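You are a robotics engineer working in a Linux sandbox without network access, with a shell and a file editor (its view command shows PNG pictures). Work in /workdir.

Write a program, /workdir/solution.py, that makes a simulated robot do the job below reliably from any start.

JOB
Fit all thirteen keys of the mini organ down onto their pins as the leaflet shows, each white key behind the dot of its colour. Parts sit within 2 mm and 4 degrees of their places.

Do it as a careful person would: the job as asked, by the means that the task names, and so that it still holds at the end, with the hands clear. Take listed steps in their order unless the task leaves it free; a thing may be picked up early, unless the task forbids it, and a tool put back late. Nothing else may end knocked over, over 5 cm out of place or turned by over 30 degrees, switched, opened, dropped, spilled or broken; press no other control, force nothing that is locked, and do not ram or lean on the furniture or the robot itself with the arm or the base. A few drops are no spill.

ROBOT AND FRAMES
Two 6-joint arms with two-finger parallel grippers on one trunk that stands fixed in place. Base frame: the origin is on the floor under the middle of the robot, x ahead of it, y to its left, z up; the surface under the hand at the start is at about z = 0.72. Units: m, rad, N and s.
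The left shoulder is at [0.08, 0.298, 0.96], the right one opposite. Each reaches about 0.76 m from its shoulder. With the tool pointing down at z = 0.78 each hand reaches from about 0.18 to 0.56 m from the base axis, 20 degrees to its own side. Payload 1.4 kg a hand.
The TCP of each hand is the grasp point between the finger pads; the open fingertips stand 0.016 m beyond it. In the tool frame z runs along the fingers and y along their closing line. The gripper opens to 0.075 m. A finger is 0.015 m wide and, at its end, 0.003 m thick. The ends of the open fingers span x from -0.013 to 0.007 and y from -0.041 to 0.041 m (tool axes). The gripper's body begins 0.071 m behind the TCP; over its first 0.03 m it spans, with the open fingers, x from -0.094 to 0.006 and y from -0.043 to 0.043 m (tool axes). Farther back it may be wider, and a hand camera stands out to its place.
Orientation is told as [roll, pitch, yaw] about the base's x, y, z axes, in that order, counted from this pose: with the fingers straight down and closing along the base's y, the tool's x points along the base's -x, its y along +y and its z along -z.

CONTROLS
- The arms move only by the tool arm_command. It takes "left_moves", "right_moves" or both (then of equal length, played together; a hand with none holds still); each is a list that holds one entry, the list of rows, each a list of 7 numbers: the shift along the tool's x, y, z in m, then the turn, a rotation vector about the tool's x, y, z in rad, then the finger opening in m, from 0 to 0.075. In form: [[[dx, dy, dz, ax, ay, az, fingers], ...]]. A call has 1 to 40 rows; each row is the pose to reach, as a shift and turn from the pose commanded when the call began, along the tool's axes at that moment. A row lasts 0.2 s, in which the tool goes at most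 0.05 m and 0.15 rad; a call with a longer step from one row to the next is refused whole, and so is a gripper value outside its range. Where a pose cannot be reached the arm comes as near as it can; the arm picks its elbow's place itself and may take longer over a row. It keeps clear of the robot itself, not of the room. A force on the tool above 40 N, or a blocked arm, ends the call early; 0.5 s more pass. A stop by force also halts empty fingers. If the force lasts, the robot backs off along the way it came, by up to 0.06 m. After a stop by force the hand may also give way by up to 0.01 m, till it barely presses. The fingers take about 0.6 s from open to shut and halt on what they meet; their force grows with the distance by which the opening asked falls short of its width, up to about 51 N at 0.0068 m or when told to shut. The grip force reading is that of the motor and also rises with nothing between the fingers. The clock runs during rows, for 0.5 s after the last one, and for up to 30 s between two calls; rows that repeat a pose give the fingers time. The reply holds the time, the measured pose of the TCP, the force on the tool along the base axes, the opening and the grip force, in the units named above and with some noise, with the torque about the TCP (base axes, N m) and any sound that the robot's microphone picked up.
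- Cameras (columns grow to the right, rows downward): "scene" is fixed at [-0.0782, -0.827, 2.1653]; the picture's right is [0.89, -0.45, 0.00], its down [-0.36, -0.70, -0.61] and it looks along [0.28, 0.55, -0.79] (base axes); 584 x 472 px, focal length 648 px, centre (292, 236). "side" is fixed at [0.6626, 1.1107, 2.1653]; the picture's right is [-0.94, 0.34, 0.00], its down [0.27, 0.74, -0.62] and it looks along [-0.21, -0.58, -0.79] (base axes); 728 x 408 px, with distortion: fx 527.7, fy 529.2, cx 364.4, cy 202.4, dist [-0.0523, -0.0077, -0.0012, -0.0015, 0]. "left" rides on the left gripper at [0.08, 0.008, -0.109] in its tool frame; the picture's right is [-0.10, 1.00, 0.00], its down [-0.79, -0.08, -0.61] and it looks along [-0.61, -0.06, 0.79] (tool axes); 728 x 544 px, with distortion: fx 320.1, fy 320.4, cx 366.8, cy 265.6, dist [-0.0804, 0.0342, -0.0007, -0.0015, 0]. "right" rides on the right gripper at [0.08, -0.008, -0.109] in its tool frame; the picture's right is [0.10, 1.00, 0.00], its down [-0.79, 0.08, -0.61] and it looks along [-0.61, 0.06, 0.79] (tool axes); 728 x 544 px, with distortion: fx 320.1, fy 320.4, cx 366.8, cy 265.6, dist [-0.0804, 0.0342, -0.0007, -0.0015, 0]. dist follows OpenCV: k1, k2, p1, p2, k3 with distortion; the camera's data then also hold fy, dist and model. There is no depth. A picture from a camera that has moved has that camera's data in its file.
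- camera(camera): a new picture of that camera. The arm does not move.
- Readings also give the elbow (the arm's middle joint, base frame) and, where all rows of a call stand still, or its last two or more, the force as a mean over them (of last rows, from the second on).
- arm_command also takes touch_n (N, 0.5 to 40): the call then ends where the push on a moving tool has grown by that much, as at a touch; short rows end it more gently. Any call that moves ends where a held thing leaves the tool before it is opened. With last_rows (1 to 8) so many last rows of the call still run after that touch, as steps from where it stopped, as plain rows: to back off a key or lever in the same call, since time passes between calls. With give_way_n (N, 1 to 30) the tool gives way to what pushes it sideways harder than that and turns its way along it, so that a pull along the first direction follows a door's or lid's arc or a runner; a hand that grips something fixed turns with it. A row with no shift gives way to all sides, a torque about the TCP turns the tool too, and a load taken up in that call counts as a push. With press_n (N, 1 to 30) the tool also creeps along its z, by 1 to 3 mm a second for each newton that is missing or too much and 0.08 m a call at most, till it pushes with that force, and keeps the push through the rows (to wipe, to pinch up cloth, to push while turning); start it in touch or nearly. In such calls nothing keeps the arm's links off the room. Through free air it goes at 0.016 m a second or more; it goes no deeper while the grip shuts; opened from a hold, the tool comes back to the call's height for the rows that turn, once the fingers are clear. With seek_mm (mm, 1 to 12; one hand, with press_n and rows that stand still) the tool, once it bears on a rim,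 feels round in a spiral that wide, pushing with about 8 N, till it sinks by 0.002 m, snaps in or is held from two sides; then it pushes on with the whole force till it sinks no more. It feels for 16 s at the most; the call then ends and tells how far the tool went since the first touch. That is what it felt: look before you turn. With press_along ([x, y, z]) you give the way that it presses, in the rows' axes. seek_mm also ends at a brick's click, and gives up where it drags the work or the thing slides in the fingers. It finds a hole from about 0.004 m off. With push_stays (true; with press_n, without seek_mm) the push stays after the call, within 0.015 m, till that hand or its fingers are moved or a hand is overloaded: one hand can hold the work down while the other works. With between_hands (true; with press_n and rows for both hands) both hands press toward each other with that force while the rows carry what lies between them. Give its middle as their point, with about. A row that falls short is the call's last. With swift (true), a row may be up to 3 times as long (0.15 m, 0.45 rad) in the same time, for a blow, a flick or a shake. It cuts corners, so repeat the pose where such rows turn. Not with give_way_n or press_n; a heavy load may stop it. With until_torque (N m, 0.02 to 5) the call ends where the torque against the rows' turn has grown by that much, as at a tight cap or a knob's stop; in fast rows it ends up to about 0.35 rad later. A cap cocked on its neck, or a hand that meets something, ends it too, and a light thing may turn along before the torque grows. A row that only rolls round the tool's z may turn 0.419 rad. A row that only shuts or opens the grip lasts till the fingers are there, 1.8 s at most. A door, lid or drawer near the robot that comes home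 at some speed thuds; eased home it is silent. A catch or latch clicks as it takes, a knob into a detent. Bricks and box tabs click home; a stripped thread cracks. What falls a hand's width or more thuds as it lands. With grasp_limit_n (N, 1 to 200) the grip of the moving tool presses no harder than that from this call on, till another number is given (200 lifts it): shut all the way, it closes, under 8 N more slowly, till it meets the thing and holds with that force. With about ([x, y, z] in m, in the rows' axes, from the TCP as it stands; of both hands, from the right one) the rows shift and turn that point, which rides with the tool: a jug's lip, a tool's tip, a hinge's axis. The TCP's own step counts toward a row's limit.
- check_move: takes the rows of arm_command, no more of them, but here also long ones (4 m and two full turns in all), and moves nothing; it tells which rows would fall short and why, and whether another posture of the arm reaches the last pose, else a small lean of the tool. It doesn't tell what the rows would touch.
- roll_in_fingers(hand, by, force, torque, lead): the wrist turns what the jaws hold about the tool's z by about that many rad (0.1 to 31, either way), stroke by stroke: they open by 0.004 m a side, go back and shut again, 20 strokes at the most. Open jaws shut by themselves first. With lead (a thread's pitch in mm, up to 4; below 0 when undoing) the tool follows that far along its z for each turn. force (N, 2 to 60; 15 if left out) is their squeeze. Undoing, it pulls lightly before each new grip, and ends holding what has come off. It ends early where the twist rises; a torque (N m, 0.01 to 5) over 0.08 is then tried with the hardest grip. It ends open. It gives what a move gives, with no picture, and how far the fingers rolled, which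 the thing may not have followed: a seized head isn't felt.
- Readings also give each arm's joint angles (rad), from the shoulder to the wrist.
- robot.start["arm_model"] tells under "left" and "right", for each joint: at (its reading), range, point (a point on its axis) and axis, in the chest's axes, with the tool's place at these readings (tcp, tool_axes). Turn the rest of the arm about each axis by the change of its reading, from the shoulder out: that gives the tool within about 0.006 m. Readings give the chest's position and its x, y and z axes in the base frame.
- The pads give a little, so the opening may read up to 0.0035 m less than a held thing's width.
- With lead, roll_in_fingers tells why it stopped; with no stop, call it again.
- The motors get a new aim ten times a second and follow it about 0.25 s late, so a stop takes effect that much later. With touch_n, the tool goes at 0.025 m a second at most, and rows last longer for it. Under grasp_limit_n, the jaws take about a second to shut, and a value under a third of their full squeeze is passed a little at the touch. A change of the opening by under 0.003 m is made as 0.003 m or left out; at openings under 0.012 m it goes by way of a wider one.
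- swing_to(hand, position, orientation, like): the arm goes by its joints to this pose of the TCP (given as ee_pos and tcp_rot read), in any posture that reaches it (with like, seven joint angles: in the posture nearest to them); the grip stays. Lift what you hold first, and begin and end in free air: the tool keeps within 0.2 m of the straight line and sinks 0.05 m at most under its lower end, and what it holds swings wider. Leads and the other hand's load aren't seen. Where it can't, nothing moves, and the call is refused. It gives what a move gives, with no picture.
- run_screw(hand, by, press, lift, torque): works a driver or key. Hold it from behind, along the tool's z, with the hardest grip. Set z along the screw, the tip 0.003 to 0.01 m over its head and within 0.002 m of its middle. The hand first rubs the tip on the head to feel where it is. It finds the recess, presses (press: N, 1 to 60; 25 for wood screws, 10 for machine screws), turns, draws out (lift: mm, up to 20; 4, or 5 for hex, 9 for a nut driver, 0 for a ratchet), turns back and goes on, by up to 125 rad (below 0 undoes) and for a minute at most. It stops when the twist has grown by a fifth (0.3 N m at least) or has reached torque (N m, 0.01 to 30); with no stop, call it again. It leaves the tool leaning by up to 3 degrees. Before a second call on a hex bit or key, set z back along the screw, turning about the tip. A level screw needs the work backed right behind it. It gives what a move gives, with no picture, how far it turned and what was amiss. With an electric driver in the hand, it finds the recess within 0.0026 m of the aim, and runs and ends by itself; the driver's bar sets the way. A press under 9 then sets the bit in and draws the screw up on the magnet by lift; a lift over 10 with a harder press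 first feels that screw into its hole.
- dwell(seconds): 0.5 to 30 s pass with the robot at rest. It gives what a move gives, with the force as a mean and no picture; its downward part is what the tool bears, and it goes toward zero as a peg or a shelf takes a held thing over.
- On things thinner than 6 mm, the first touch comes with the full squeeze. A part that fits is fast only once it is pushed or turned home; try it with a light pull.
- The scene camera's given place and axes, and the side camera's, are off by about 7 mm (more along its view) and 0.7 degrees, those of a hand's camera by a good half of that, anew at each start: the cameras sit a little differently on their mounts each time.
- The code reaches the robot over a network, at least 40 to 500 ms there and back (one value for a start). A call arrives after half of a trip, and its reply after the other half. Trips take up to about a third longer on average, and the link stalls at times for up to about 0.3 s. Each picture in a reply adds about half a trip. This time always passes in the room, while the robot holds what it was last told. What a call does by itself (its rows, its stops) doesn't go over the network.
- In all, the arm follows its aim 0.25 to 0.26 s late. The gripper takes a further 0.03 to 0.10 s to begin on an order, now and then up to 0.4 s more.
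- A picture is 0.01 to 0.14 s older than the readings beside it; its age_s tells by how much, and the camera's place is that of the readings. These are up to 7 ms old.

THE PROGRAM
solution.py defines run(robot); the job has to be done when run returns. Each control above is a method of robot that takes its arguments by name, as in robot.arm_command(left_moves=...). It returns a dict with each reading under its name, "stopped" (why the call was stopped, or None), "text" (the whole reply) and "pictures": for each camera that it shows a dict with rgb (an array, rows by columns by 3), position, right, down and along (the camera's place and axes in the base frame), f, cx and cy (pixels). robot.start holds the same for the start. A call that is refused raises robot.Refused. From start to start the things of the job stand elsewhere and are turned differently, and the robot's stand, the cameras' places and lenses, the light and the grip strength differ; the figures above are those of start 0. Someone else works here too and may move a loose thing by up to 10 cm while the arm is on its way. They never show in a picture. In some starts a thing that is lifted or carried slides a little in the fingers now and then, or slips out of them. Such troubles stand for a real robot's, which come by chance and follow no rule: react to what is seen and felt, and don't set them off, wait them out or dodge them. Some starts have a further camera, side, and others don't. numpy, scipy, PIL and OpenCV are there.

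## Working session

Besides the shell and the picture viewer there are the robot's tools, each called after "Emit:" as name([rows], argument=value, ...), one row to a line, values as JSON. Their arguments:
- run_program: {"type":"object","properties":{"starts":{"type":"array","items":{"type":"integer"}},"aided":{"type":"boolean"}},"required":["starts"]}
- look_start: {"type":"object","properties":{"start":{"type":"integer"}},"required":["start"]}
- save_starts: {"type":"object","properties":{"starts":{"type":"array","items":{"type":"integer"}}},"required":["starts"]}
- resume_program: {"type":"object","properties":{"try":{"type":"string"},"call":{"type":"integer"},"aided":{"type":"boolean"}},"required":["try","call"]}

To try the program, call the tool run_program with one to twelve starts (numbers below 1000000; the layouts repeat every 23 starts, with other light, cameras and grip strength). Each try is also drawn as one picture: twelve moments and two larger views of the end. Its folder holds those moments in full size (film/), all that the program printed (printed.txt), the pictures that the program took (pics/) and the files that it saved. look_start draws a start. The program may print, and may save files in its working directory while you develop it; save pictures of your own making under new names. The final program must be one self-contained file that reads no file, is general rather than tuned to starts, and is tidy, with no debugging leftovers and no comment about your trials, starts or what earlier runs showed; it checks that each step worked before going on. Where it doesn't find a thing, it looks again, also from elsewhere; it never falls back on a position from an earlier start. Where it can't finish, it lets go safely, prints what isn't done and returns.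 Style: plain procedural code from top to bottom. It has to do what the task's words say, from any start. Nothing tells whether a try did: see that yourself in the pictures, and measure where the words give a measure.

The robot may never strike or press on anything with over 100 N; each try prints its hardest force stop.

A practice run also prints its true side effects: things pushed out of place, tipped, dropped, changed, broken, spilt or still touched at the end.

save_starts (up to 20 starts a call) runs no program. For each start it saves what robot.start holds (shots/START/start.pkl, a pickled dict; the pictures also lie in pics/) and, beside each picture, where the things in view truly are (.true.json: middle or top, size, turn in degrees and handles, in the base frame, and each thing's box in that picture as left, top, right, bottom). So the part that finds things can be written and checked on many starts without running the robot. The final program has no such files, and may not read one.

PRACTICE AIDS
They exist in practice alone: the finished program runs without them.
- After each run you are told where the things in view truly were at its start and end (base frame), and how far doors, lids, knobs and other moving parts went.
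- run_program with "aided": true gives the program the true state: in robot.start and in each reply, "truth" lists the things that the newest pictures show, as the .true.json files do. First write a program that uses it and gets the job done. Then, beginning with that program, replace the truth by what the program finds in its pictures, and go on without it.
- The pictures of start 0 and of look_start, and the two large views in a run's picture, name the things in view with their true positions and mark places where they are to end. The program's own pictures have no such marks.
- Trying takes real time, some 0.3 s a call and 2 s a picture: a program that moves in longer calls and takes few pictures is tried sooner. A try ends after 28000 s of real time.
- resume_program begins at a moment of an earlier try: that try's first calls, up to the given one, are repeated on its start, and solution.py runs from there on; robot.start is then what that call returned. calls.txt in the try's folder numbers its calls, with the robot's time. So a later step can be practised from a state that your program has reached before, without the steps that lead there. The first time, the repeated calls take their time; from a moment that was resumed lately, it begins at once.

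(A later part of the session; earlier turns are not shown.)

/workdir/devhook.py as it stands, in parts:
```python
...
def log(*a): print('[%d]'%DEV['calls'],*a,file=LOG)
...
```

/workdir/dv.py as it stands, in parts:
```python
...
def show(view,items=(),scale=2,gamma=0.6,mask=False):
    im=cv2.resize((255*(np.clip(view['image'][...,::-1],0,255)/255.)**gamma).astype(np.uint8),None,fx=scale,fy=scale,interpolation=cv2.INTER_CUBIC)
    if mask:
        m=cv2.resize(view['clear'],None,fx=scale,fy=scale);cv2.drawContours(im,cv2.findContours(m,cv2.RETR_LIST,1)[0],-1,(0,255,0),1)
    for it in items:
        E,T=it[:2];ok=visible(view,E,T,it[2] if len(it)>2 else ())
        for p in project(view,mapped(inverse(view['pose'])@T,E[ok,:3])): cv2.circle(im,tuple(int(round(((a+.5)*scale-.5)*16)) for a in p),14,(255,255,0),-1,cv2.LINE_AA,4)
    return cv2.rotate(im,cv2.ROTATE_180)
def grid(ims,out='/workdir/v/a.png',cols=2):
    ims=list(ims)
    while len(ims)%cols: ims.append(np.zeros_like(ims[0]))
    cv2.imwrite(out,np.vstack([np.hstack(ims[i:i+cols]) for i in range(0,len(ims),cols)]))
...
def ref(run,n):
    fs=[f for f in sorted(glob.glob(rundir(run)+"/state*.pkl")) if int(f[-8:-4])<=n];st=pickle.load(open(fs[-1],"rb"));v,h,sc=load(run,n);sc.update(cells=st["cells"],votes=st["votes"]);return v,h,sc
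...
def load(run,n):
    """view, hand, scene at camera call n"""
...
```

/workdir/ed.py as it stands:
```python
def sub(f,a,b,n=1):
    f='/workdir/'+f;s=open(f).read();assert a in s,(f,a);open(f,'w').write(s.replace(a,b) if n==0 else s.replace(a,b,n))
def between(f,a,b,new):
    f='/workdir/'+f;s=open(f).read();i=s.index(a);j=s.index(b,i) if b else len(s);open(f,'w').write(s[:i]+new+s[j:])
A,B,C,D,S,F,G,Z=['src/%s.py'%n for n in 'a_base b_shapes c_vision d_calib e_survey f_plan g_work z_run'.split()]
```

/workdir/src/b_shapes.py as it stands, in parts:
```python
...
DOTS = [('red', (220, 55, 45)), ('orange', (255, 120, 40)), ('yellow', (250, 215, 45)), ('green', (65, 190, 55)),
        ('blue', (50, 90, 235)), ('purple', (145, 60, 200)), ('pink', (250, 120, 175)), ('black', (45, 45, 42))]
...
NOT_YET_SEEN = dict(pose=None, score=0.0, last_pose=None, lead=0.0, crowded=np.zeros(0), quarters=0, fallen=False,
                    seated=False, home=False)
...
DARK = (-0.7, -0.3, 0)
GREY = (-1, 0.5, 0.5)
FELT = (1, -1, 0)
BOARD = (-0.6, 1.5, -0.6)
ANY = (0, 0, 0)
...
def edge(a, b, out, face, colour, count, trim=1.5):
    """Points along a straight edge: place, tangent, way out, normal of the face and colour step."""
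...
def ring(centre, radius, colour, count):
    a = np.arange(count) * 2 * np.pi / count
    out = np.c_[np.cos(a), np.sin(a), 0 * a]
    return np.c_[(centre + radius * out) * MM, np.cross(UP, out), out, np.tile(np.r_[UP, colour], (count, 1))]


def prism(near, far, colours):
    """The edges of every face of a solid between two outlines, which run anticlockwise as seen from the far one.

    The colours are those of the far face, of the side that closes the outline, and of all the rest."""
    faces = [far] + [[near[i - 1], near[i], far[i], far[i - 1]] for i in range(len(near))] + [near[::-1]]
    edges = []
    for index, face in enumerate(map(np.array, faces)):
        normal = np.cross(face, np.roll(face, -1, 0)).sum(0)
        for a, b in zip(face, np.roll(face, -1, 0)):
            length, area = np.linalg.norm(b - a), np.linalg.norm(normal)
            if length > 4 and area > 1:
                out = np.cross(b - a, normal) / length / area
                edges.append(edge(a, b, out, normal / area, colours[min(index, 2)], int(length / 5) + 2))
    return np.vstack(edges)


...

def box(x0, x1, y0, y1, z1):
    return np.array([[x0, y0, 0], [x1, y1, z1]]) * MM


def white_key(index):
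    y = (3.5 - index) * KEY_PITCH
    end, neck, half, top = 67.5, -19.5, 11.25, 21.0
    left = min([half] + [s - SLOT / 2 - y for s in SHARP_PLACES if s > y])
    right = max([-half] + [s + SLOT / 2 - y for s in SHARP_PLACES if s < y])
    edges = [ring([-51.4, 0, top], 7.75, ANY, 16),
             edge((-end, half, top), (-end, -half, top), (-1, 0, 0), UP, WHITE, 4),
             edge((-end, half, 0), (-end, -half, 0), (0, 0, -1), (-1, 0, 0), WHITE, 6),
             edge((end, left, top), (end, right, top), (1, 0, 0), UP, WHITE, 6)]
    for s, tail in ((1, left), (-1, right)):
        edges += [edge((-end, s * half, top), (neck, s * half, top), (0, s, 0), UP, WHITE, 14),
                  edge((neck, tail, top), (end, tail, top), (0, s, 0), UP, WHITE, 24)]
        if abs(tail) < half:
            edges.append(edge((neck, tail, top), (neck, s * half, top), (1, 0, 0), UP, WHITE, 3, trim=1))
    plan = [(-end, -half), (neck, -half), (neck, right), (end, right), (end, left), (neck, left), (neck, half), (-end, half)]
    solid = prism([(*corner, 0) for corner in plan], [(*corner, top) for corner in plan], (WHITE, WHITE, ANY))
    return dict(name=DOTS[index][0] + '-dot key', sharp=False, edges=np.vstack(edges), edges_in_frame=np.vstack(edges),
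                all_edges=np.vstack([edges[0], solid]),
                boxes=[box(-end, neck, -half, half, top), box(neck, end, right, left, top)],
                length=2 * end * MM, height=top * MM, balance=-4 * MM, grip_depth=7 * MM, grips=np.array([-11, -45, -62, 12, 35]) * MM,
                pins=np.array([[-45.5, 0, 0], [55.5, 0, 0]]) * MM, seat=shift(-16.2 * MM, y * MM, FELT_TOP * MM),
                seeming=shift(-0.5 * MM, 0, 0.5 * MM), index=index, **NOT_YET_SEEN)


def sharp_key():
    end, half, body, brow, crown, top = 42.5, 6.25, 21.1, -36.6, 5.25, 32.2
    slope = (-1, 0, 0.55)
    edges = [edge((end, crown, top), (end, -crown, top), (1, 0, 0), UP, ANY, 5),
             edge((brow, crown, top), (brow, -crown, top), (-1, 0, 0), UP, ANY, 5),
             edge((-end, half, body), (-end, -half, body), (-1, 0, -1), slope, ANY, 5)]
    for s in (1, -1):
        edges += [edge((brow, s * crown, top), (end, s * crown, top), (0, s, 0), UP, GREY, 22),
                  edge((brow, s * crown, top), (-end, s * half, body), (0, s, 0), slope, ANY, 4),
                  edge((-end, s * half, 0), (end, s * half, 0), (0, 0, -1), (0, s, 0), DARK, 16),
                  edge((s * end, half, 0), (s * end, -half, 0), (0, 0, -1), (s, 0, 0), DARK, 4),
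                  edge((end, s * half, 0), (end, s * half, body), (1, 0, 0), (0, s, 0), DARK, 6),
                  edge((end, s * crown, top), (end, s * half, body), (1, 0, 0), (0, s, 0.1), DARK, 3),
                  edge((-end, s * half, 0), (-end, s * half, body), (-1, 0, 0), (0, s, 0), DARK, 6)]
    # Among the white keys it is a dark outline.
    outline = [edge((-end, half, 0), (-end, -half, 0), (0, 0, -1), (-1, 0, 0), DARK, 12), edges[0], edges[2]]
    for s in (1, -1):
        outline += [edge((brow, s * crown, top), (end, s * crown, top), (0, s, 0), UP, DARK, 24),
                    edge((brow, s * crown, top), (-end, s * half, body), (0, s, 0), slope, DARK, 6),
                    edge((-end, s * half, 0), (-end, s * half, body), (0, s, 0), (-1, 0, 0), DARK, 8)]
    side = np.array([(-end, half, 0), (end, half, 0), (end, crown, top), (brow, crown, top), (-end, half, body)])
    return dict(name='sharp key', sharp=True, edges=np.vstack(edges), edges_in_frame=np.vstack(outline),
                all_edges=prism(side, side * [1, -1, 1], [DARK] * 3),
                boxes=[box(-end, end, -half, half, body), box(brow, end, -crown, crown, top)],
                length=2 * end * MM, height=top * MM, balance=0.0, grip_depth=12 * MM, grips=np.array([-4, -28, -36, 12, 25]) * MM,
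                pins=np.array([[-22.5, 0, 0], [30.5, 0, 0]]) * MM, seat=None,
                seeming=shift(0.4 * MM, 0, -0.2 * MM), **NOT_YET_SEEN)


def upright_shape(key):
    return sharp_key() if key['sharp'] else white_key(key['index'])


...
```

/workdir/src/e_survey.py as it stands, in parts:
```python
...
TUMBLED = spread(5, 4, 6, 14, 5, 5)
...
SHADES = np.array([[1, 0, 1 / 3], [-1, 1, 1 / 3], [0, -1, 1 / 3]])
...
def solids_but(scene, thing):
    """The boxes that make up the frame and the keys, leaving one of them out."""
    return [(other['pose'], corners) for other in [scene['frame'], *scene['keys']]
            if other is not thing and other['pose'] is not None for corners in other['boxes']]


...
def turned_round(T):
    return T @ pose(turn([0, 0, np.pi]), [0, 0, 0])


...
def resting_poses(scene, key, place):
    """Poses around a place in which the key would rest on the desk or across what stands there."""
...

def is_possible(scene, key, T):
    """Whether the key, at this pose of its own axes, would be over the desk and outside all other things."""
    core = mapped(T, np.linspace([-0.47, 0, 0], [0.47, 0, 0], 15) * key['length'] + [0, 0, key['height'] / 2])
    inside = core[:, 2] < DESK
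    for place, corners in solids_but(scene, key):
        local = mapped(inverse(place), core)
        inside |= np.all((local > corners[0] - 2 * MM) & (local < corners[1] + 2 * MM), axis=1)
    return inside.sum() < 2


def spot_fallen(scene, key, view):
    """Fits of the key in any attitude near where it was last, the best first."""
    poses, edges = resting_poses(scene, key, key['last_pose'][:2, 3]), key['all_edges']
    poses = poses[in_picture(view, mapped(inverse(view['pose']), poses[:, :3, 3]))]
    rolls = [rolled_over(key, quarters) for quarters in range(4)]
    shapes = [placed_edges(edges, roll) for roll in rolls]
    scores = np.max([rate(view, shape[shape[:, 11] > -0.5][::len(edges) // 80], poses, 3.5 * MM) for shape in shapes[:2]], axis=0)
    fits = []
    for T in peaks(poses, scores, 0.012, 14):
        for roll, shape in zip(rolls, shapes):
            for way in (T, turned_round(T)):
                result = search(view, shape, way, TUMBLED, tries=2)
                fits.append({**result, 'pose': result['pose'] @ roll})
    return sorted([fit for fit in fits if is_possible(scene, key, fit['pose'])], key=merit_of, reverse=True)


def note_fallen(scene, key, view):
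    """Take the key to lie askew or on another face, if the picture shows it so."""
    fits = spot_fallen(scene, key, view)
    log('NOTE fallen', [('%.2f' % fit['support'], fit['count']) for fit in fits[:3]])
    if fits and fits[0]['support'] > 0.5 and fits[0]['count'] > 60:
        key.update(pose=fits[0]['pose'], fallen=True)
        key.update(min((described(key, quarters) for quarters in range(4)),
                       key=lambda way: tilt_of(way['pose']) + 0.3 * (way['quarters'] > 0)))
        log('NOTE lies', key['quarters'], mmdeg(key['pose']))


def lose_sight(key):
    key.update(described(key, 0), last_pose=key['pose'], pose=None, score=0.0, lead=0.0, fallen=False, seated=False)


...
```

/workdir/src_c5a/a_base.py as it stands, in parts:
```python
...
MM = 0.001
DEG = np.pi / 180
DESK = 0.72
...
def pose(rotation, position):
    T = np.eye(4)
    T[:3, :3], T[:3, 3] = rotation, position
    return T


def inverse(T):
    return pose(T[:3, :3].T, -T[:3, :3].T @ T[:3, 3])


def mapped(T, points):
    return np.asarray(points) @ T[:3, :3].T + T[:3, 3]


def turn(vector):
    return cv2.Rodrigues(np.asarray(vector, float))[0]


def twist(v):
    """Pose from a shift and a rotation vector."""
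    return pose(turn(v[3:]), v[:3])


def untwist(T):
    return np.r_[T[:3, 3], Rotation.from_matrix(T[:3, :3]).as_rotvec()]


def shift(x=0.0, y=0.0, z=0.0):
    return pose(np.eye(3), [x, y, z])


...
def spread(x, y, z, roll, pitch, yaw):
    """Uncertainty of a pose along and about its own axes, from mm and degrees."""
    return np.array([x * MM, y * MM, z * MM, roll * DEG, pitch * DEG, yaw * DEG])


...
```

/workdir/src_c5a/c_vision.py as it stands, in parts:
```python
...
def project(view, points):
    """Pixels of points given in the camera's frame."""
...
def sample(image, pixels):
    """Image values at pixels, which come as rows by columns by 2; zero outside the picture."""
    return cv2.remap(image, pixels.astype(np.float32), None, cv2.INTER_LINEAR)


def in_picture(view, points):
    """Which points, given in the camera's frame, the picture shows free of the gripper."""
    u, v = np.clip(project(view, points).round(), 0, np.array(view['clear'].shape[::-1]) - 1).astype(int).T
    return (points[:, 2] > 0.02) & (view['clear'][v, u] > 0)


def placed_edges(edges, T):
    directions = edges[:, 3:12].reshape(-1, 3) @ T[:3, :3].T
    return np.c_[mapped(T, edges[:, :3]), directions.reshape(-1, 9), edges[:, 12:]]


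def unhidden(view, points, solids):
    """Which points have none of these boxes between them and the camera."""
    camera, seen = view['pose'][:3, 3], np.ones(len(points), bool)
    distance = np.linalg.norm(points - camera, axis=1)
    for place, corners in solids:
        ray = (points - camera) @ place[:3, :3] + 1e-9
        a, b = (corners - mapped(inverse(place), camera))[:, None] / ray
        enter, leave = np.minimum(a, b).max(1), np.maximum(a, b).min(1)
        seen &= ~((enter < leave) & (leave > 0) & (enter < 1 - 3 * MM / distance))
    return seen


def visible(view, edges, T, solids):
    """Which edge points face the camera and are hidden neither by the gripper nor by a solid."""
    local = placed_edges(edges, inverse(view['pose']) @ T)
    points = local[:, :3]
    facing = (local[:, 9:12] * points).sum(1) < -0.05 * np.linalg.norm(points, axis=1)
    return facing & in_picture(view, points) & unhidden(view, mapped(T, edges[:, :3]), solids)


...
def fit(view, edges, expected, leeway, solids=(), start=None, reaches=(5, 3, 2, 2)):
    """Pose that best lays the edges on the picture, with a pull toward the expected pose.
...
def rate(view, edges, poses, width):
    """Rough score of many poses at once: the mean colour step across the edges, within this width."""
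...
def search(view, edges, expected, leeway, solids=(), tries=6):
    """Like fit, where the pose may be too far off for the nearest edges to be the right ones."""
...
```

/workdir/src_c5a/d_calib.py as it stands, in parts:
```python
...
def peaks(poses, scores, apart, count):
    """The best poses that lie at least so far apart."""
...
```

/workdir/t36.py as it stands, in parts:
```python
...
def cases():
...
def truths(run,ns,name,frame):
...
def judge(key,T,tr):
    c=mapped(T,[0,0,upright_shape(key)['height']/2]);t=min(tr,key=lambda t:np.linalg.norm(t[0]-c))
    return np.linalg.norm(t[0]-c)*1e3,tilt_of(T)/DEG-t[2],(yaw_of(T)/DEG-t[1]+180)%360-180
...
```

View /workdir/v/a.png

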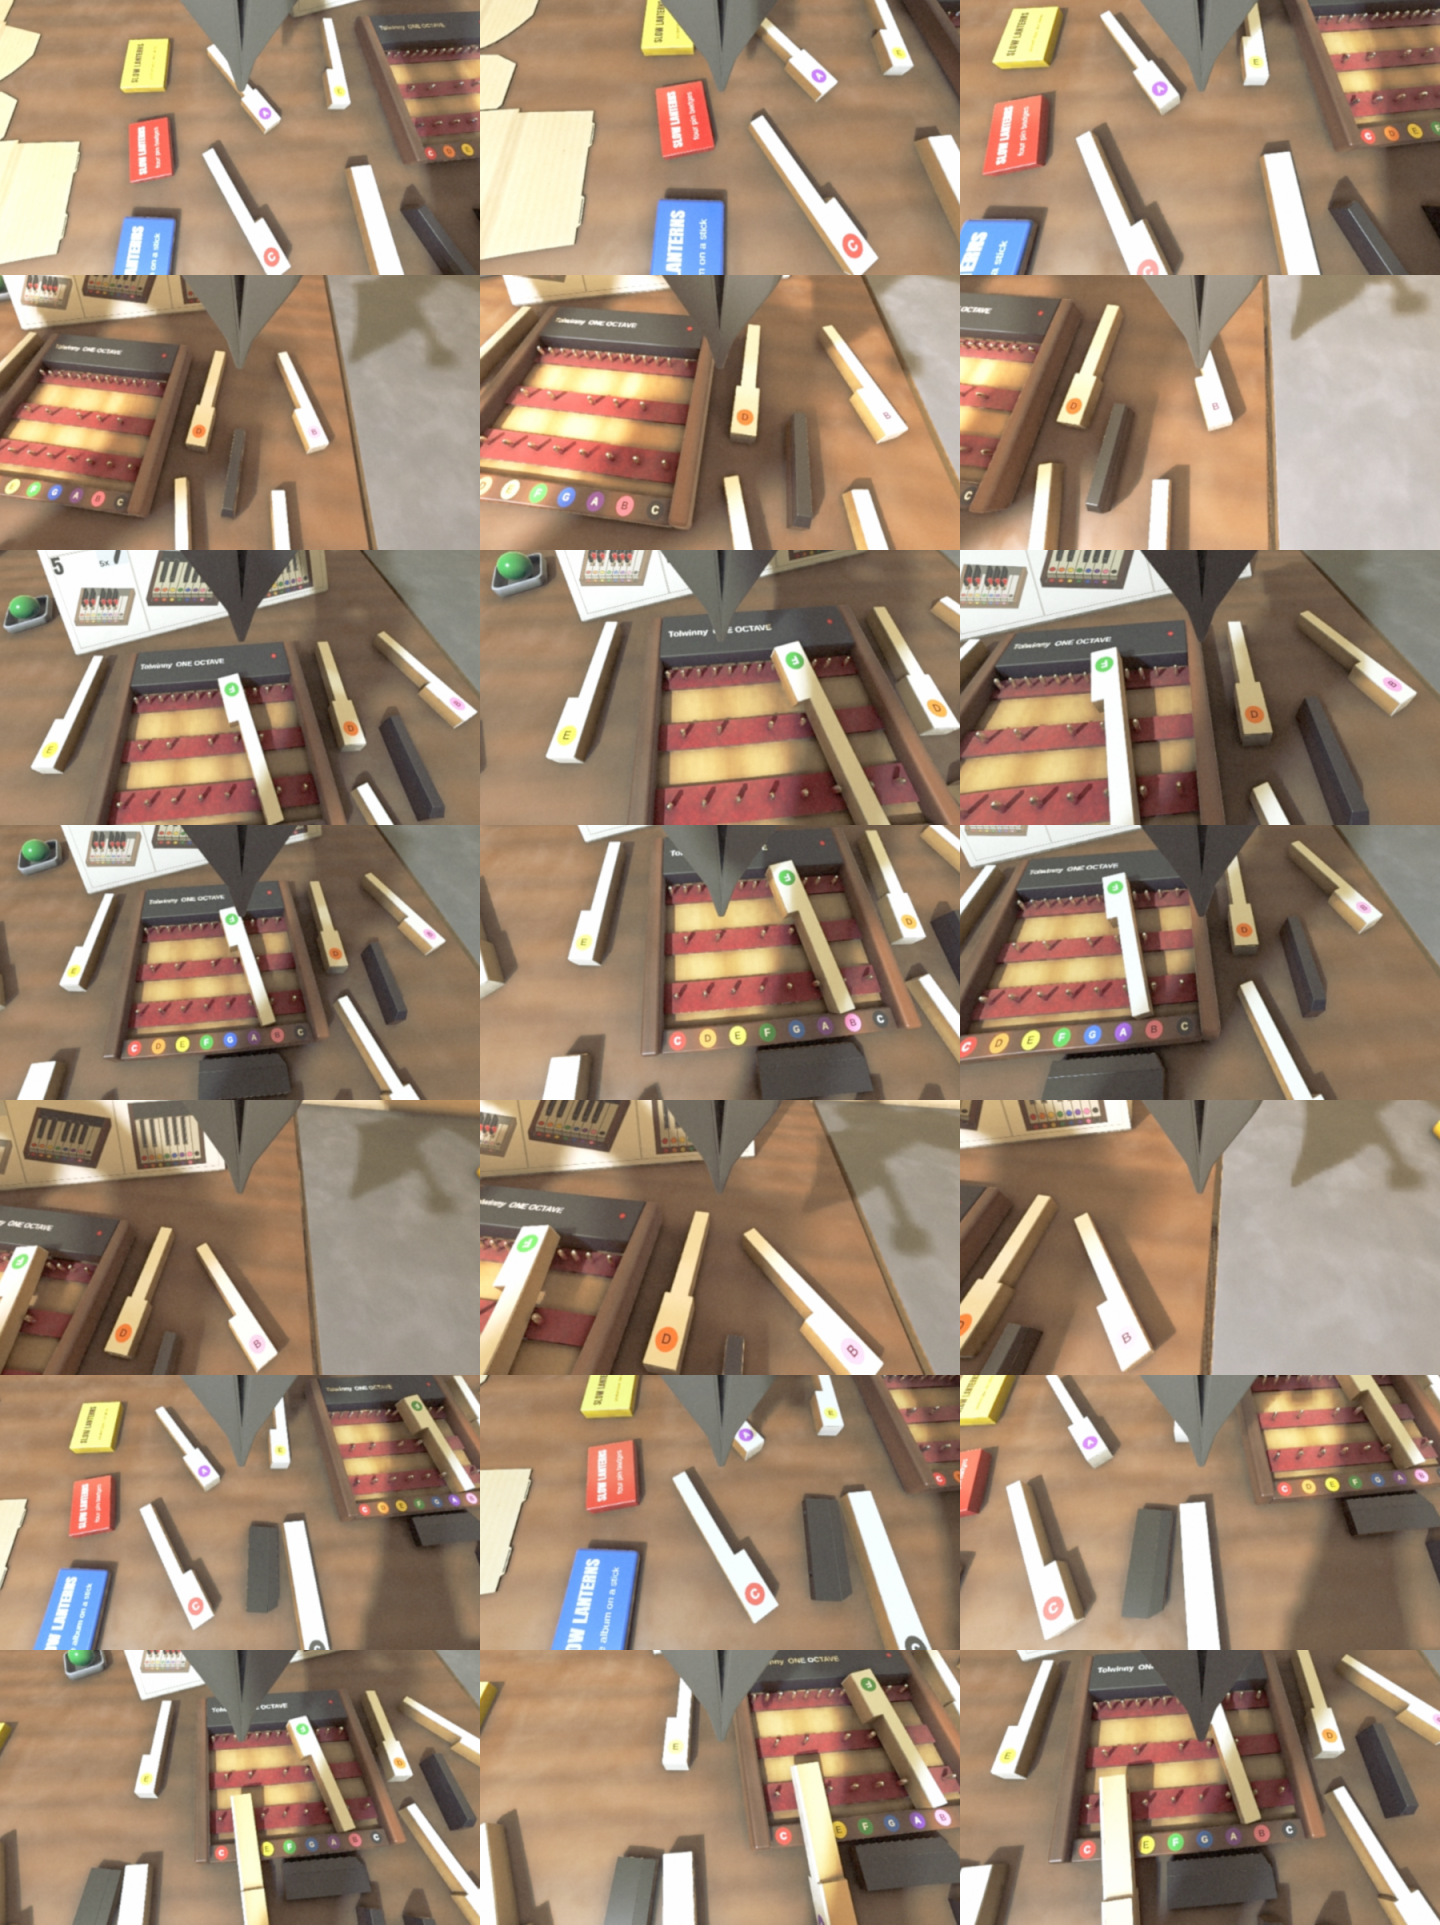

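```bash
cd /workdir && cp runs/027_start22/state0062.pkl runs/030_start22/; cp runs/027_start13/state0350.pkl runs/031_start13/; cp runs/027_start17/state0209.pkl runs/032_start17/; python3 t36.py | head -30
```

```text
30/22 0 [337.6  398.88 730.  ] (np.float64(26.59164864140921), 0) from [333.06 401.05 743.99]
30/22 8 [408.08 -95.64 736.  ] (np.float64(-2.4083513585907896), 0) from [ 404.79 -101.92  745.37]
30/22 3 [441.2   62.13 753.  ] (np.float64(190.59164864140922), 7) from [442.18  65.16 786.84]
30/22 9 [336.28  73.88 726.  ] (np.float64(266.5916486414092), 90) from [376.93  69.93 787.36]
30/22 6 [ 491.72 -146.23  730.  ] (np.float64(39.59164864140921), 0) from [ 494.53 -155.95  743.79]
30/22 10 [319.93 305.   726.  ] (np.float64(169.59164864140922), 90) from [305.52 329.37 780.18]
30/22 5 [353.84 151.76 745.  ] (np.float64(-90.40835135859079), 91) from [362.07 155.87 784.74]
31/13 8 [452.65  18.65 771.93] (np.float64(1.133197874428687), 0) from [450.26  21.14 782.62]
31/13 9 [452.65  18.65 771.93] (np.float64(1.133197874428687), 0) from [426.12  -4.8  780.28]
31/13 10 [378.17 -52.84 736.65] (np.float64(-88.86680212557131), 90) from [381.44 -70.52 782.09]
31/13 11 [336.49  32.36 734.51] (np.float64(-35.86680212557131), 0) from [334.54  33.35 780.98]
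31/13 12 [438.36 -17.64 771.87] (np.float64(186.13319787442867), 0) from [440.13 -16.3  781.31]
32/17 4 [474.28  60.71 765.37] (np.float64(180.86195019871067), 0) from [471.48  62.25 780.18]
32/17 5 [441.43 -13.8  752.37] (np.float64(-16.138049801289327), 22) from [439.3   -8.98 777.08]
32/17 6 [406.97  15.69 758.26] (np.float64(12.861950198710673), 26) from [406.73  48.78 784.36]
32/17 7 [358.62 104.97 758.05] (np.float64(4.861950198710672), 26) from [352.75  99.83 783.18]
32/17 8 [294.67 238.99 723.76] (np.float64(230.86195019871067), 90) from [319.65 225.53 744.07]
32/17 9 [347.04 213.78 733.91] (np.float64(0.8619501987106724), 0) from [346.49 216.36 745.21]
32/17 10 [474.16   3.69 755.43] (np.float64(6.861950198710672), 36) from [456.36  25.01 784.7 ]
```

View /workdir/v/a.png

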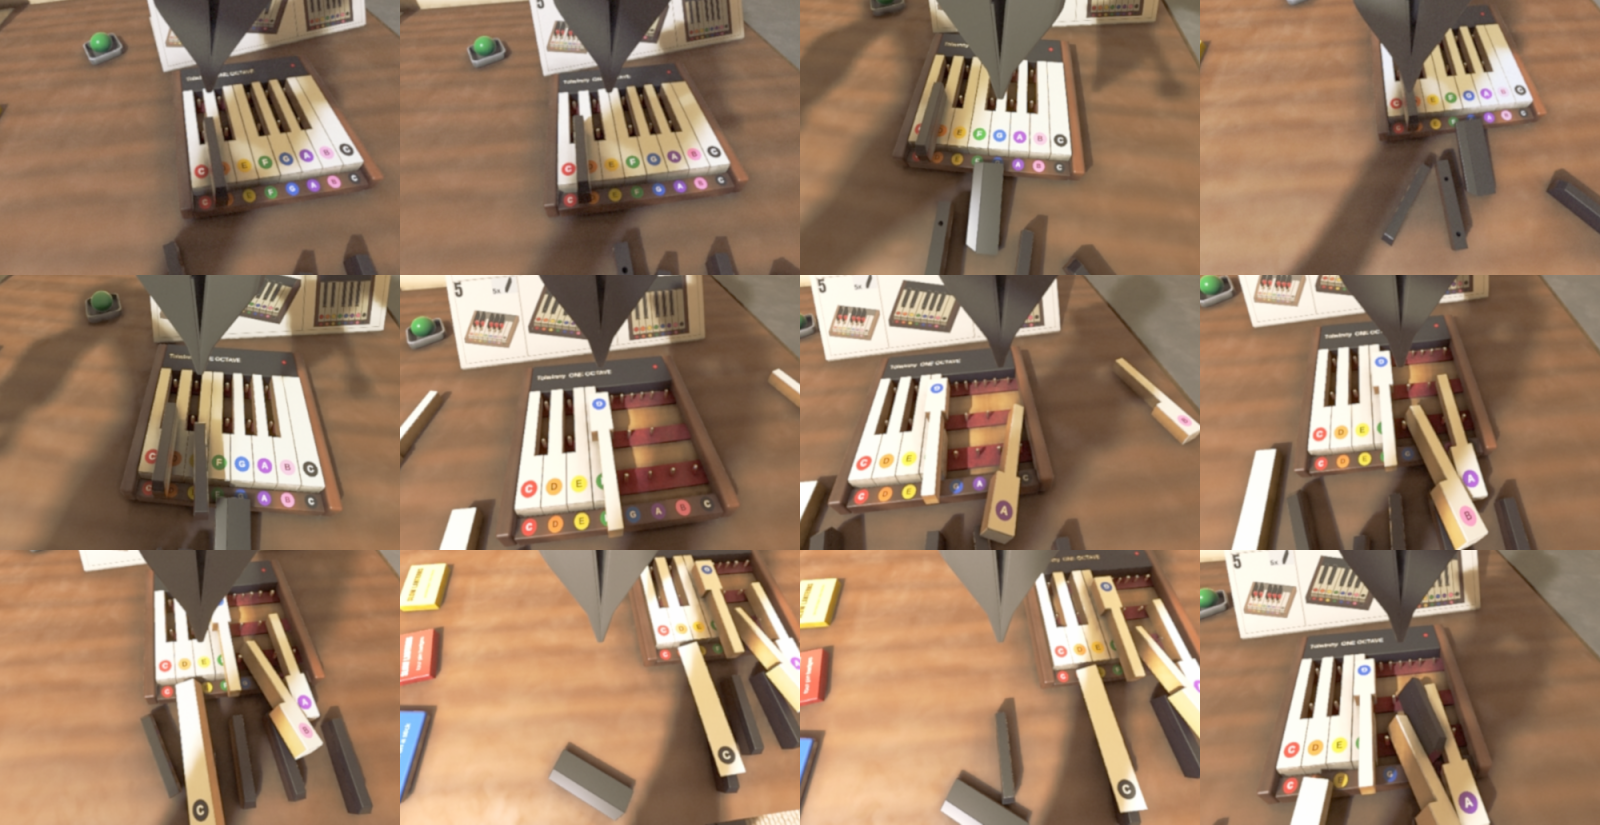

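```bash
cd /workdir && cat > t37.py <<'EOF'
from dv import *
import re
ims=[]
from t36 import cases
for run,i,k in (('31/13',11,1),('31/13',11,4),('32/17',8,1),('30/22',10,1)):
    ns=[c[2] for c in cases() if c[:2]==(run,i)][0];v,h,sc=ref(run,ns[k]);c=sc['keys'][i]['last_pose'][:3,3]*[1,1,0]+[0,0,.73]
    if run=='31/13': c=np.array([.345,-.013,.74])
    if run=='32/17': c=np.array([.295,.239,.73])
    u,w=project(v,mapped(inverse(v['pose']),c)).astype(int);u=np.clip(u,90,638);w=np.clip(w,90,454)
    im=(255*(np.clip(v['image'][...,::-1],0,255)/255.)**.6).astype(np.uint8)[w-90:w+90,u-90:u+90]
    ims.append(cv2.rotate(cv2.resize(im,None,fx=2.2,fy=2.2,interpolation=cv2.INTER_CUBIC),cv2.ROTATE_180))
grid(ims,cols=4)
EOF
python3 t37.py
```

```text
(no output)
```

View /workdir/v/a.png

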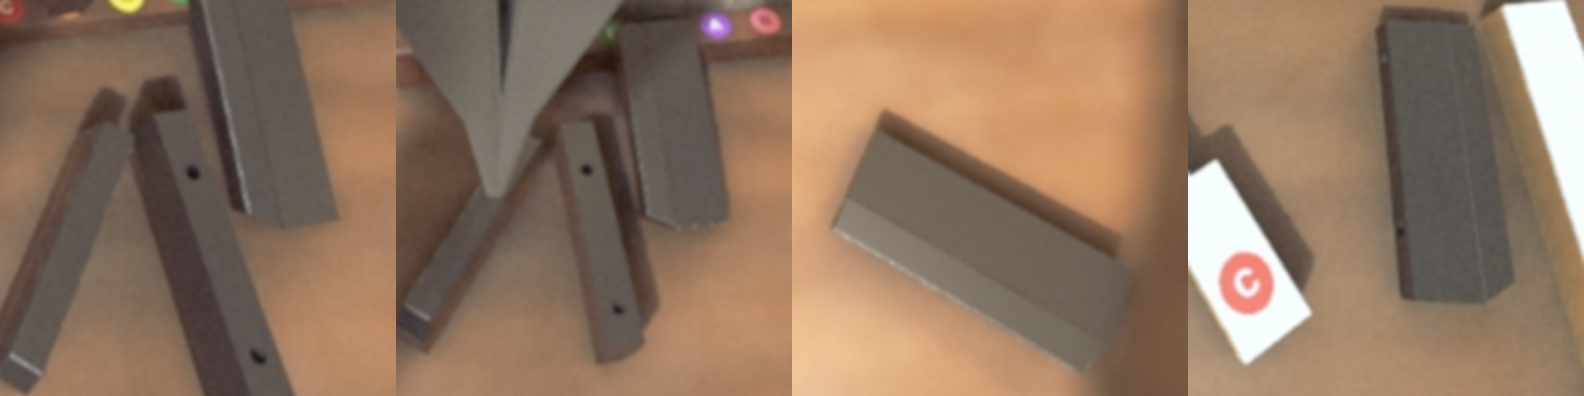

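```bash
cd /workdir && cat > e1.py <<'EOF'
from ed import *
sub(B,"FELT = (1, -1, 0)","SLATE = (-1, 0.3, 0.4)\nFELT = (1, -1, 0)")
sub(B,"""def box(x0""","""def holes_for(pins):
    upside_down = pose(turn([np.pi, 0, 0]), [0, 0, 0])
    return placed_edges(np.vstack([ring(pin / MM, 1.8, DARK, 10) for pin in pins]), upside_down)


def box(x0""")
sub(B,"""    return dict(name=DOTS[index][0]""","""    pins = np.array([[-45.5, 0, 0], [55.5, 0, 0]]) * MM
    return dict(name=DOTS[index][0]""")
sub(B,"pins=np.array([[-45.5, 0, 0], [55.5, 0, 0]]) * MM","pins=pins")
sub(B,"all_edges=np.vstack([edges[0], solid])","all_edges=np.vstack([ring([-51.4, 0, top], 7.75, ANY, 24), solid, holes_for(pins)])")
sub(B,"""    return dict(name='sharp key'""","""    creases = [edge((-end, s * half, body), (end, s * half, body), (0, 0, 1), (0, s, 0), ANY, 14) for s in (1, -1)]
    pins = np.array([[-22.5, 0, 0], [30.5, 0, 0]]) * MM
    return dict(name='sharp key'""")
sub(B,"pins=np.array([[-22.5, 0, 0], [30.5, 0, 0]]) * MM","pins=pins")
sub(B,"prism(side, side * [1, -1, 1], [DARK] * 3)","np.vstack([prism(side, side * [1, -1, 1], [SLATE] * 3), *creases, holes_for(pins)])")
sub(B,"edges.append(edge(a, b, out, normal / area, colours[min(index, 2)], int(length / 5) + 2))","edges.append(edge(a, b, out, normal / area, colours[min(index, 2)], int(length / 7) + 4))")
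# placed_edges is needed while the shapes are built
s=open('/workdir/'+C).read();i=s.index('def placed_edges');j=s.index('def unhidden');f=s[i:j];open('/workdir/'+C,'w').write(s[:i]+s[j:])
sub(B,"def prism(",f+"def prism(")
between(S,'def is_possible','def note_fallen','''def is_possible(scene, key, T):
    """Whether the key, at this pose of its own axes, would be over the desk and outside all other things."""
    core = mapped(T, np.vstack([np.linspace([low[0] + 3 * MM, y, z], [high[0] - 3 * MM, y, z], 6)
                                for low, high in upright_shape(key)['boxes'] for y in [(low[1] + high[1]) / 2]
                                for z in (5 * MM, high[2] - 5 * MM)]))
    inside = core[:, 2] < DESK
    for place, corners in solids_but(scene, key) + [(scene['frame']['pose'], box(-103, 103, -109, 109, 14))]:
        local = mapped(inverse(place), core)
        inside |= np.all((local > corners[0]) & (local < corners[1]), axis=1)
    return inside.sum() < 2


def fit_attitudes(view, key, T, solids, leeway):
    """Fits of the key lying on each of its faces, either way round, under the middle of which is this pose."""
    fits = []
    for roll in (rolled_over(key, quarters) for quarters in range(4)):
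        for way in (T, turned_round(T)):
            result = search(view, placed_edges(key['all_edges'], roll), way, leeway, solids, tries=2)
            fits.append({**result, 'pose': result['pose'] @ roll})
    return fits


def spot_fallen(scene, key, view):
    """The best fits of the key, in any attitude, near where it was last."""
    poses, solids = resting_poses(scene, key, key['last_pose'][:2, 3]), solids_but(scene, key)
    poses = poses[in_picture(view, mapped(inverse(view['pose']), poses[:, :3, 3]))]
    shapes = [placed_edges(key['all_edges'], rolled_over(key, quarters)) for quarters in range(2)]
    scores = np.max([rate(view, shape[shape[:, 11] > -0.5][::len(shape) // 80], poses, 3.5 * MM) for shape in shapes], axis=0)
    fits = [result for T in peaks(poses, scores, 0.012, 14) for result in fit_attitudes(view, key, T, solids, TUMBLED)]
    return sorted([result for result in fits if is_possible(scene, key, result['pose'])], key=merit_of, reverse=True)[:8]


def fit_views(views, edges, T, solids):
    """Like fit, for several views together."""
    for leeway, reaches in ((TUMBLED / 2, (7, 4, 3)), (TUMBLED / 4, (4, 3, 2)), (spread(1.5, 1.5, 1.5, 1, 0.7, 0.7), (3, 2, 2))):
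        fits = [fit(view, edges, T, leeway, solids, reaches=reaches) for view in views]
        firmness = [result['support'] ** 2 * result['firmness'] for result in fits]
        pull = sum(weight @ untwist(inverse(T) @ result['pose']) for weight, result in zip(firmness, fits))
        T = T @ twist(np.linalg.solve(sum(firmness) + np.diag(1 / TUMBLED ** 2), pull))
    count = sum(result['count'] for result in fits)
    return dict(pose=T, count=count, support=sum(map(merit_of, fits)) / max(count, 1))


def twins(key, T):
    """The eight poses in which the key would take up much the same room."""
    middle = shift(z=upright_shape(key)['height'] / 2)
    return [T @ middle @ pose(turn([0, 0, yaw]) @ turn([roll, 0, 0]), [0, 0, 0]) @ inverse(middle)
            for yaw in (0, np.pi) for roll in np.arange(4) * np.pi / 2]


def best_in_views(scene, key, views, guesses):
    solids = solids_but(scene, key)
    fits = [fit_views(views, key['all_edges'], T, solids) for T in guesses]
    return sorted([result for result in fits if is_possible(scene, key, result['pose'])], key=merit_of, reverse=True)


''')
EOF
python3 e1.py; cat > t38.py <<'EOF'
from t36 import *
from multiprocessing import Pool
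def one(c):
    run,i,ns=c;L=[ref(run,n) for n in ns];sc=L[0][2];k=sc['keys'][i];V=[l[0] for l in L];tr=truths(run,ns,k['name'],sc['frame']['pose']);t=time.time()
    k.update({a:b for a,b in NOT_YET_SEEN.items() if a not in k})
    per=[spot_fallen(sc,k,v) for v in V];s='%s %d: '%(run,i)
    f=lambda r:'%.2f/%d(%.0f %.0f %.0f)'%(r['support'],r['count'],*judge(k,r['pose'],tr))
    s+=' '.join(f(p[0]) if p else '-' for p in per)+' %.0fs'%(time.time()-t)
    fits=best_in_views(sc,k,V,[r['pose'] for p in per for r in p])
    fits=best_in_views(sc,k,V,twins(k,fits[0]['pose']))+fits;fits.sort(key=merit_of,reverse=True)
    c0=mapped(fits[0]['pose'],[0,0,.012]);other=[r for r in fits if np.linalg.norm(mapped(r['pose'],[0,0,.012])-c0)>.015];tw=[r for r in fits if r not in [] and np.linalg.norm(untwist(inverse(r['pose'])@fits[0]['pose'])[3:])>.8 and not any(r is o for o in other)]
    s+='\n      => '+f(fits[0])+' twin '+(f(tw[0]) if tw else '-')+' other '+(f(other[0]) if other else '-')+' %.0fs'%(time.time()-t)
    return s,[[r['pose'] for r in p] for p in per]
if __name__=='__main__':
    cv2.setNumThreads(1);out=[]
    for s,p in Pool(2).imap(one,cases()): print(s,flush=True);out.append(p)
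    pickle.dump(out,open('guesses.pkl','wb'))
EOF
OMP_NUM_THREADS=1 python3 t38.py 2>&1 | head -50
```

```text
27/18 1: 0.56/121(80 113 -74) 0.97/166(3 -1 6) 0.41/99(117 42 -69) 33s
      => 0.80/413(3 -2 6) twin 0.73/374(3 82 6) other 0.42/232(81 115 -74) 36s
30/22 0: 0.95/105(5 1 -0) 0.87/161(6 1 -1) 0.95/129(5 1 -0) 0.59/73(116 161 159) 0.94/162(6 5 -0) 52s
      => 0.91/575(5 0 -0) twin 0.57/330(4 76 -0) other 0.65/239(118 108 -33) 58s
30/22 8: 0.39/49(4 5 -1) 0.32/40(99 27 -152) 0.44/40(112 90 22) 0.33/42(113 99 -157) 0.55/57(86 97 -172) 46s
      => 0.35/159(4 3 -1) twin 0.43/127(14 4 180) other 0.23/133(112 98 22) 51s
30/22 3: 1.00/112(2 2 0) 0.89/161(1 0 1) 0.87/157(2 1 0) 0.50/99(62 52 78) 0.56/94(56 80 -101) 50s
      => 0.86/592(1 1 0) twin 0.46/299(2 84 1) other 0.62/247(21 165 -179) 55s
30/22 9: 0.45/57(49 -6 -180) 0.49/51(62 -5 -176) 0.40/36(61 -8 3) 0.34/30(143 78 -76) 0.38/48(45 -13 1) 38s
      => 0.39/140(64 -7 4) twin 0.34/146(61 -3 -176) other 0.36/111(46 17 -176) 41s
30/22 6: 0.77/123(6 9 -0) 0.77/118(2 2 -0) 0.57/114(1 0 1) 0.58/88(141 90 -38) 0.60/98(4 13 0) 39s
      => 0.73/551(3 2 -1) twin 0.51/370(12 178 -1) other 0.40/318(125 175 -39) 44s
30/22 10: 0.78/51(18 8 -178) 0.59/75(7 -16 1) 0.62/65(17 -11 -178) 0.48/44(111 57 37) 0.47/61(5 2 -179) 39s
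      => 0.48/239(4 2 -178) twin 0.42/197(4 5 2) other 0.28/155(115 56 37) 44s
30/22 5: 0.61/132(126 81 -77) 0.61/131(124 82 -77) 0.65/80(48 12 -86) 0.58/100(96 -1 -0) 0.57/108(123 -13 -80) 42s
      => 0.59/513(125 83 -77) twin 0.55/479(127 -85 -76) other 0.47/350(106 83 101) 48s
31/13 8: 0.49/63(104 107 176) 0.36/54(5 5 1) 0.48/72(3 0 0) 0.63/52(90 25 -3) 0.54/32(5 3 2) 46s
      => 0.48/189(3 2 0) twin 0.44/117(5 6 178) other 0.29/151(97 89 -179) 53s
31/13 9: 0.65/55(2 1 -0) 0.33/43(9 9 -178) 0.57/43(76 19 -1) 0.70/42(73 4 -180) 0.42/44(11 -16 0) 49s
      => 0.41/230(4 2 -0) twin 0.38/136(11 2 -180) other 0.42/135(79 161 1) 56s
31/13 10: 0.40/60(2 0 0) 0.53/52(0 1 0) 0.30/42(143 77 -90) 0.41/27(122 -75 -90) 0.61/77(6 -13 -180) 47s
      => 0.40/250(3 1 -1) twin 0.34/191(3 1 179) other 0.53/155(3 -5 -180) 52s
31/13 11: 0.47/52(5 4 -0) 0.48/60(4 2 -89) 0.55/34(7 -4 -180) 0.57/52(7 5 92) 0.36/39(4 4 0) 44s
      => 0.46/231(5 -1 -180) twin 0.37/173(12 -2 -0) other 0.48/212(5 3 89) 49s
31/13 12: 0.40/59(5 4 0) 0.34/50(17 5 1) 0.53/33(91 171 -5) 0.64/37(87 8 -179) 0.44/52(2 2 1) 42s
      => 0.36/182(3 1 -1) twin 0.29/122(10 6 179) other 0.45/101(77 158 -179) 46s
32/17 4: 0.85/139(2 1 -0) 0.81/167(3 1 -0) 0.74/168(3 2 -1) 0.48/87(69 106 -1) 0.63/133(55 88 -90) 47s
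      => 0.83/636(2 1 -0) twin 0.56/411(3 178 -0) other 0.61/258(52 108 -90) 53s
32/17 5: 0.72/172(84 157 -163) 0.82/149(1 -2 2) 0.73/176(82 157 -163) 0.62/105(79 153 -165) 0.82/155(3 -0 2) 45s
      => 0.74/746(83 157 -164) twin 0.61/619(81 -21 -162) other 0.87/620(0 -1 2) 51s
32/17 6: 0.53/105(138 131 -15) 0.55/116(82 149 165) 0.59/125(82 -24 167) 0.50/106(117 85 168) 0.57/97(35 45 13) 45s
      => 0.80/589(3 -1 3) twin 0.46/320(2 86 3) other 0.54/402(44 -26 -9) 51s
32/17 7: 0.55/107(96 144 -169) 0.71/103(5 139 178) 0.58/98(100 -2 11) 0.51/85(132 151 -165) 0.49/74(101 134 7) 45s
      => 0.78/465(4 -1 -2) twin 0.71/427(4 129 178) other 0.50/379(102 15 9) 51s
32/17 8: 0.64/81(6 2 -174) 0.60/76(7 10 -174) 0.52/65(9 -9 6) 0.38/25(68 29 18) 0.70/87(5 4 -174) 45s
      => 0.62/257(5 3 -174) twin 0.53/225(6 0 6) other 0.22/111(97 65 103) 49s
32/17 9: 0.74/58(5 14 -0) 0.36/37(10 17 1) 0.53/67(7 82 -1) 0.30/42(98 116 11) 0.66/83(6 9 180) 44s
      => 0.46/167(5 13 0) twin 0.55/136(6 -4 180) other 0.38/141(3 1 -0) 48s
32/17 10: 0.35/53(6 75 -168) 0.38/55(6 4 7) 0.34/39(43 36 -170) 0.38/40(86 -29 87) 0.51/47(40 121 -3) 41s
      => 0.32/135(86 -27 86) twin 0.30/131(86 69 88) other 0.30/134(6 -1 8) 45s
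```

```bash
cd /workdir && cat > t39.py <<'EOF'
from t36 import *
run,i=sys.argv[1],int(sys.argv[2]);ns=[c[2] for c in cases() if c[:2]==(run,i)][0]
L=[ref(run,n) for n in ns];sc=L[0][2];k=sc['keys'][i];V=[l[0] for l in L];tr=truths(run,ns,k['name'],sc['frame']['pose'])
t=min(tr,key=lambda t:np.linalg.norm(t[0][:2]-k['last_pose'][:2,3]))
T=pose(turn([0,0,t[1]*DEG]),t[0])@shift(z=-k['height']/2)
fits=best_in_views(sc,k,V,twins(k,T))
for r in fits[:4]: print('%.2f %d'%(r['support'],r['count']),judge(k,r['pose'],tr))
ims=[]
for v in V:
    r=fit(v,k['all_edges'],fits[0]['pose'],spread(1.5,1.5,1.5,1,.7,.7),solids_but(sc,k));print(r['support'],r['count'])
    im=show(v,[(k['all_edges'],r['pose'],solids_but(sc,k))],scale=2);u,w=project(v,mapped(inverse(v['pose']),t[0]))*2;u=int(np.clip(1456-u,160,1296));w=int(np.clip(1088-w,160,928));ims.append(im[w-160:w+160,u-160:u+160])
grid(ims,cols=5)
EOF
python3 t39.py 30/22 9
```

```text
0.33 134 (np.float64(6.73470461606887), np.float64(-17.54298540900166), np.float64(2.151829462707042))
0.31 117 (np.float64(3.0633811906483763), np.float64(-1.0732692166491091), np.float64(-176.9913219196161))
0.26 88 (np.float64(5.075973124368899), np.float64(-9.100006366817794), np.float64(-177.12248223018145))
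0.20 71 (np.float64(2.8095785634969372), np.float64(1.818764877008448), np.float64(-1.9377740741173852))
0.30851063829787234 29
0.3333333333333333 49
0.25742574257425743 26
0.0 0
0.3230769230769231 21
```

View /workdir/v/a.png

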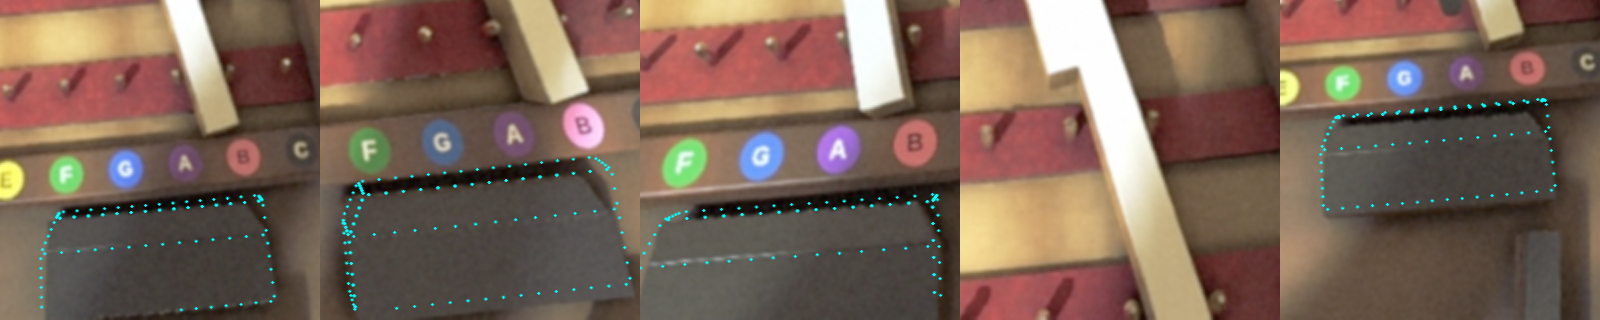

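```bash
cd /workdir && cat > t40.py <<'EOF'
from t36 import *
G=pickle.load(open('guesses.pkl','rb'))
def desk_shade(view,scene):
    points = mapped(inverse(view['pose']), scene['cells'][scene['votes']>0])
    points=points[in_picture(view,points)&(np.linalg.norm(points,axis=1)<.45)][::5]
    return np.median(np.log(sample(view['image'],project(view,points)[None])[0]+4)@SHADES,axis=0)
def inner(view,sc,k,T):
    E=k['all_edges'].copy();E[:,:3]-=E[:,6:9]*4*MM;E=E[visible(view,E,T,solids_but(sc,k))]
    if len(E)<10: return np.zeros((0,3))
    return np.log(sample(cv2.GaussianBlur(view['image'],(0,0),1.2),project(view,mapped(inverse(view['pose'])@T,E[:,:3]))[None])[0]+4)@SHADES-desk_shade(view,sc)
for c,g in zip(cases(),G):
    run,i,ns=c
    if i<8: continue
    L=[ref(run,n) for n in ns];sc=L[0][2];k=sc['keys'][i];V=[l[0] for l in L];tr=truths(run,ns,k['name'],sc['frame']['pose'])
    good=[T for p in g for T in p if judge(k,T,tr)[0]<6];bad=[p[0] for p in g if p and judge(k,p[0],tr)[0]>30]
    for tag,Ts in (('good',good[:1]),('bad ',bad[:2])):
        for T in Ts:
            s=np.vstack([inner(v,sc,k,T) for v in V]);print(run,i,tag,*np.percentile(s,[10,50,90],axis=0).T,'%.2f'%np.mean((s[:,0]<-.1)&(s[:,0]>-.45)&(s[:,2]<.2)))
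EOF
python3 t40.py | head -40
```

```text
30/22 8 good [-0.26 -0.12  0.01] [-0.32 -0.18 -0.06] [-0.78 -0.43 -0.09] 0.52
30/22 8 bad  [-0.41 -0.31 -0.02] [-0.45 -0.32  0.1 ] [-0.06  1.03  1.33] 0.00
30/22 8 bad  [-0.41 -0.17  0.07] [-0.45 -0.11  0.14] [-0.04  0.74  1.3 ] 0.02
30/22 9 bad  [-0.14  0.01  0.11] [-0.37 -0.12  0.08] [-1.49 -0.71  0.35] 0.04
30/22 9 bad  [-0.43  0.01  0.11] [-0.55 -0.06  0.25] [-0.8   0.03  0.7 ] 0.04
30/22 10 good [-0.31 -0.26 -0.1 ] [-0.27 -0.23 -0.17] [-0.89 -0.52 -0.35] 0.91
30/22 10 bad  [-0.35 -0.05  0.01] [-0.36 -0.09  0.05] [-0.72  0.    1.1 ] 0.05
31/13 8 good [-0.25 -0.17  0.07] [-0.34 -0.21 -0.09] [-1.63 -0.69 -0.27] 0.69
31/13 8 bad  [-0.38 -0.17  0.01] [-0.37  0.02  0.15] [-1.09  0.25  0.95] 0.23
31/13 8 bad  [-0.35 -0.15  0.08] [-0.36 -0.    0.14] [-1.35 -0.54  0.89] 0.32
31/13 9 good [-0.24 -0.17  0.12] [-0.3  -0.2  -0.04] [-1.67 -0.73 -0.27] 0.71
31/13 9 bad  [-0.31 -0.18  0.15] [-0.34  0.01  0.13] [-1.64 -0.38  0.74] 0.23
31/13 9 bad  [-0.32 -0.2   0.13] [-0.34 -0.03  0.11] [-1.53 -0.49  0.57] 0.30
31/13 10 good [-0.23 -0.14  0.11] [-0.25 -0.16  0.01] [-1.53 -0.72 -0.32] 0.62
31/13 10 bad  [-0.04 -0.01  0.03] [-0.08 -0.02  0.04] [-0.65 -0.09  0.11] 0.00
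31/13 10 bad  [-0.41 -0.33  0.04] [-0.4  -0.28  0.02] [-0.36  0.75  1.27] 0.20
31/13 11 good [-0.31 -0.19 -0.05] [-0.38 -0.28 -0.14] [-1.2  -0.8  -0.62] 0.72
31/13 12 good [-0.22 -0.15  0.09] [-0.25 -0.16 -0.  ] [-1.53 -0.56 -0.27] 0.66
31/13 12 bad  [-0.4 -0.3  0.1] [-0.38 -0.31  0.05] [-1.21  0.38  1.24] 0.19
31/13 12 bad  [-0.29 -0.17  0.09] [-0.32  0.01  0.13] [-1.6  -0.65  0.59] 0.29
32/17 8 good [-0.34 -0.29 -0.15] [-0.4  -0.28 -0.19] [-1.03 -0.62 -0.1 ] 0.89
32/17 8 bad  [-0.28  0.01  0.13] [-0.22 -0.11  0.  ] [-2.   -1.22  0.46] 0.06
32/17 9 good [-0.33 -0.31 -0.04] [-0.36 -0.29 -0.16] [-1.13 -0.56 -0.22] 0.78
32/17 9 bad  [-0.44 -0.03  0.07] [-0.49 -0.11 -0.01] [-1.23 -0.35  0.73] 0.06
32/17 10 good [-0.24 -0.13  0.31] [-0.37 -0.15  0.09] [-1.59 -0.56  0.79] 0.40
32/17 10 bad  [-0.28 -0.12  0.03] [-0.37  0.    0.17] [-1.08  0.22  0.92] 0.22
32/17 10 bad  [-0.32 -0.24  0.05] [-0.46 -0.31 -0.1 ] [-1.28 -0.38 -0.14] 0.72
```

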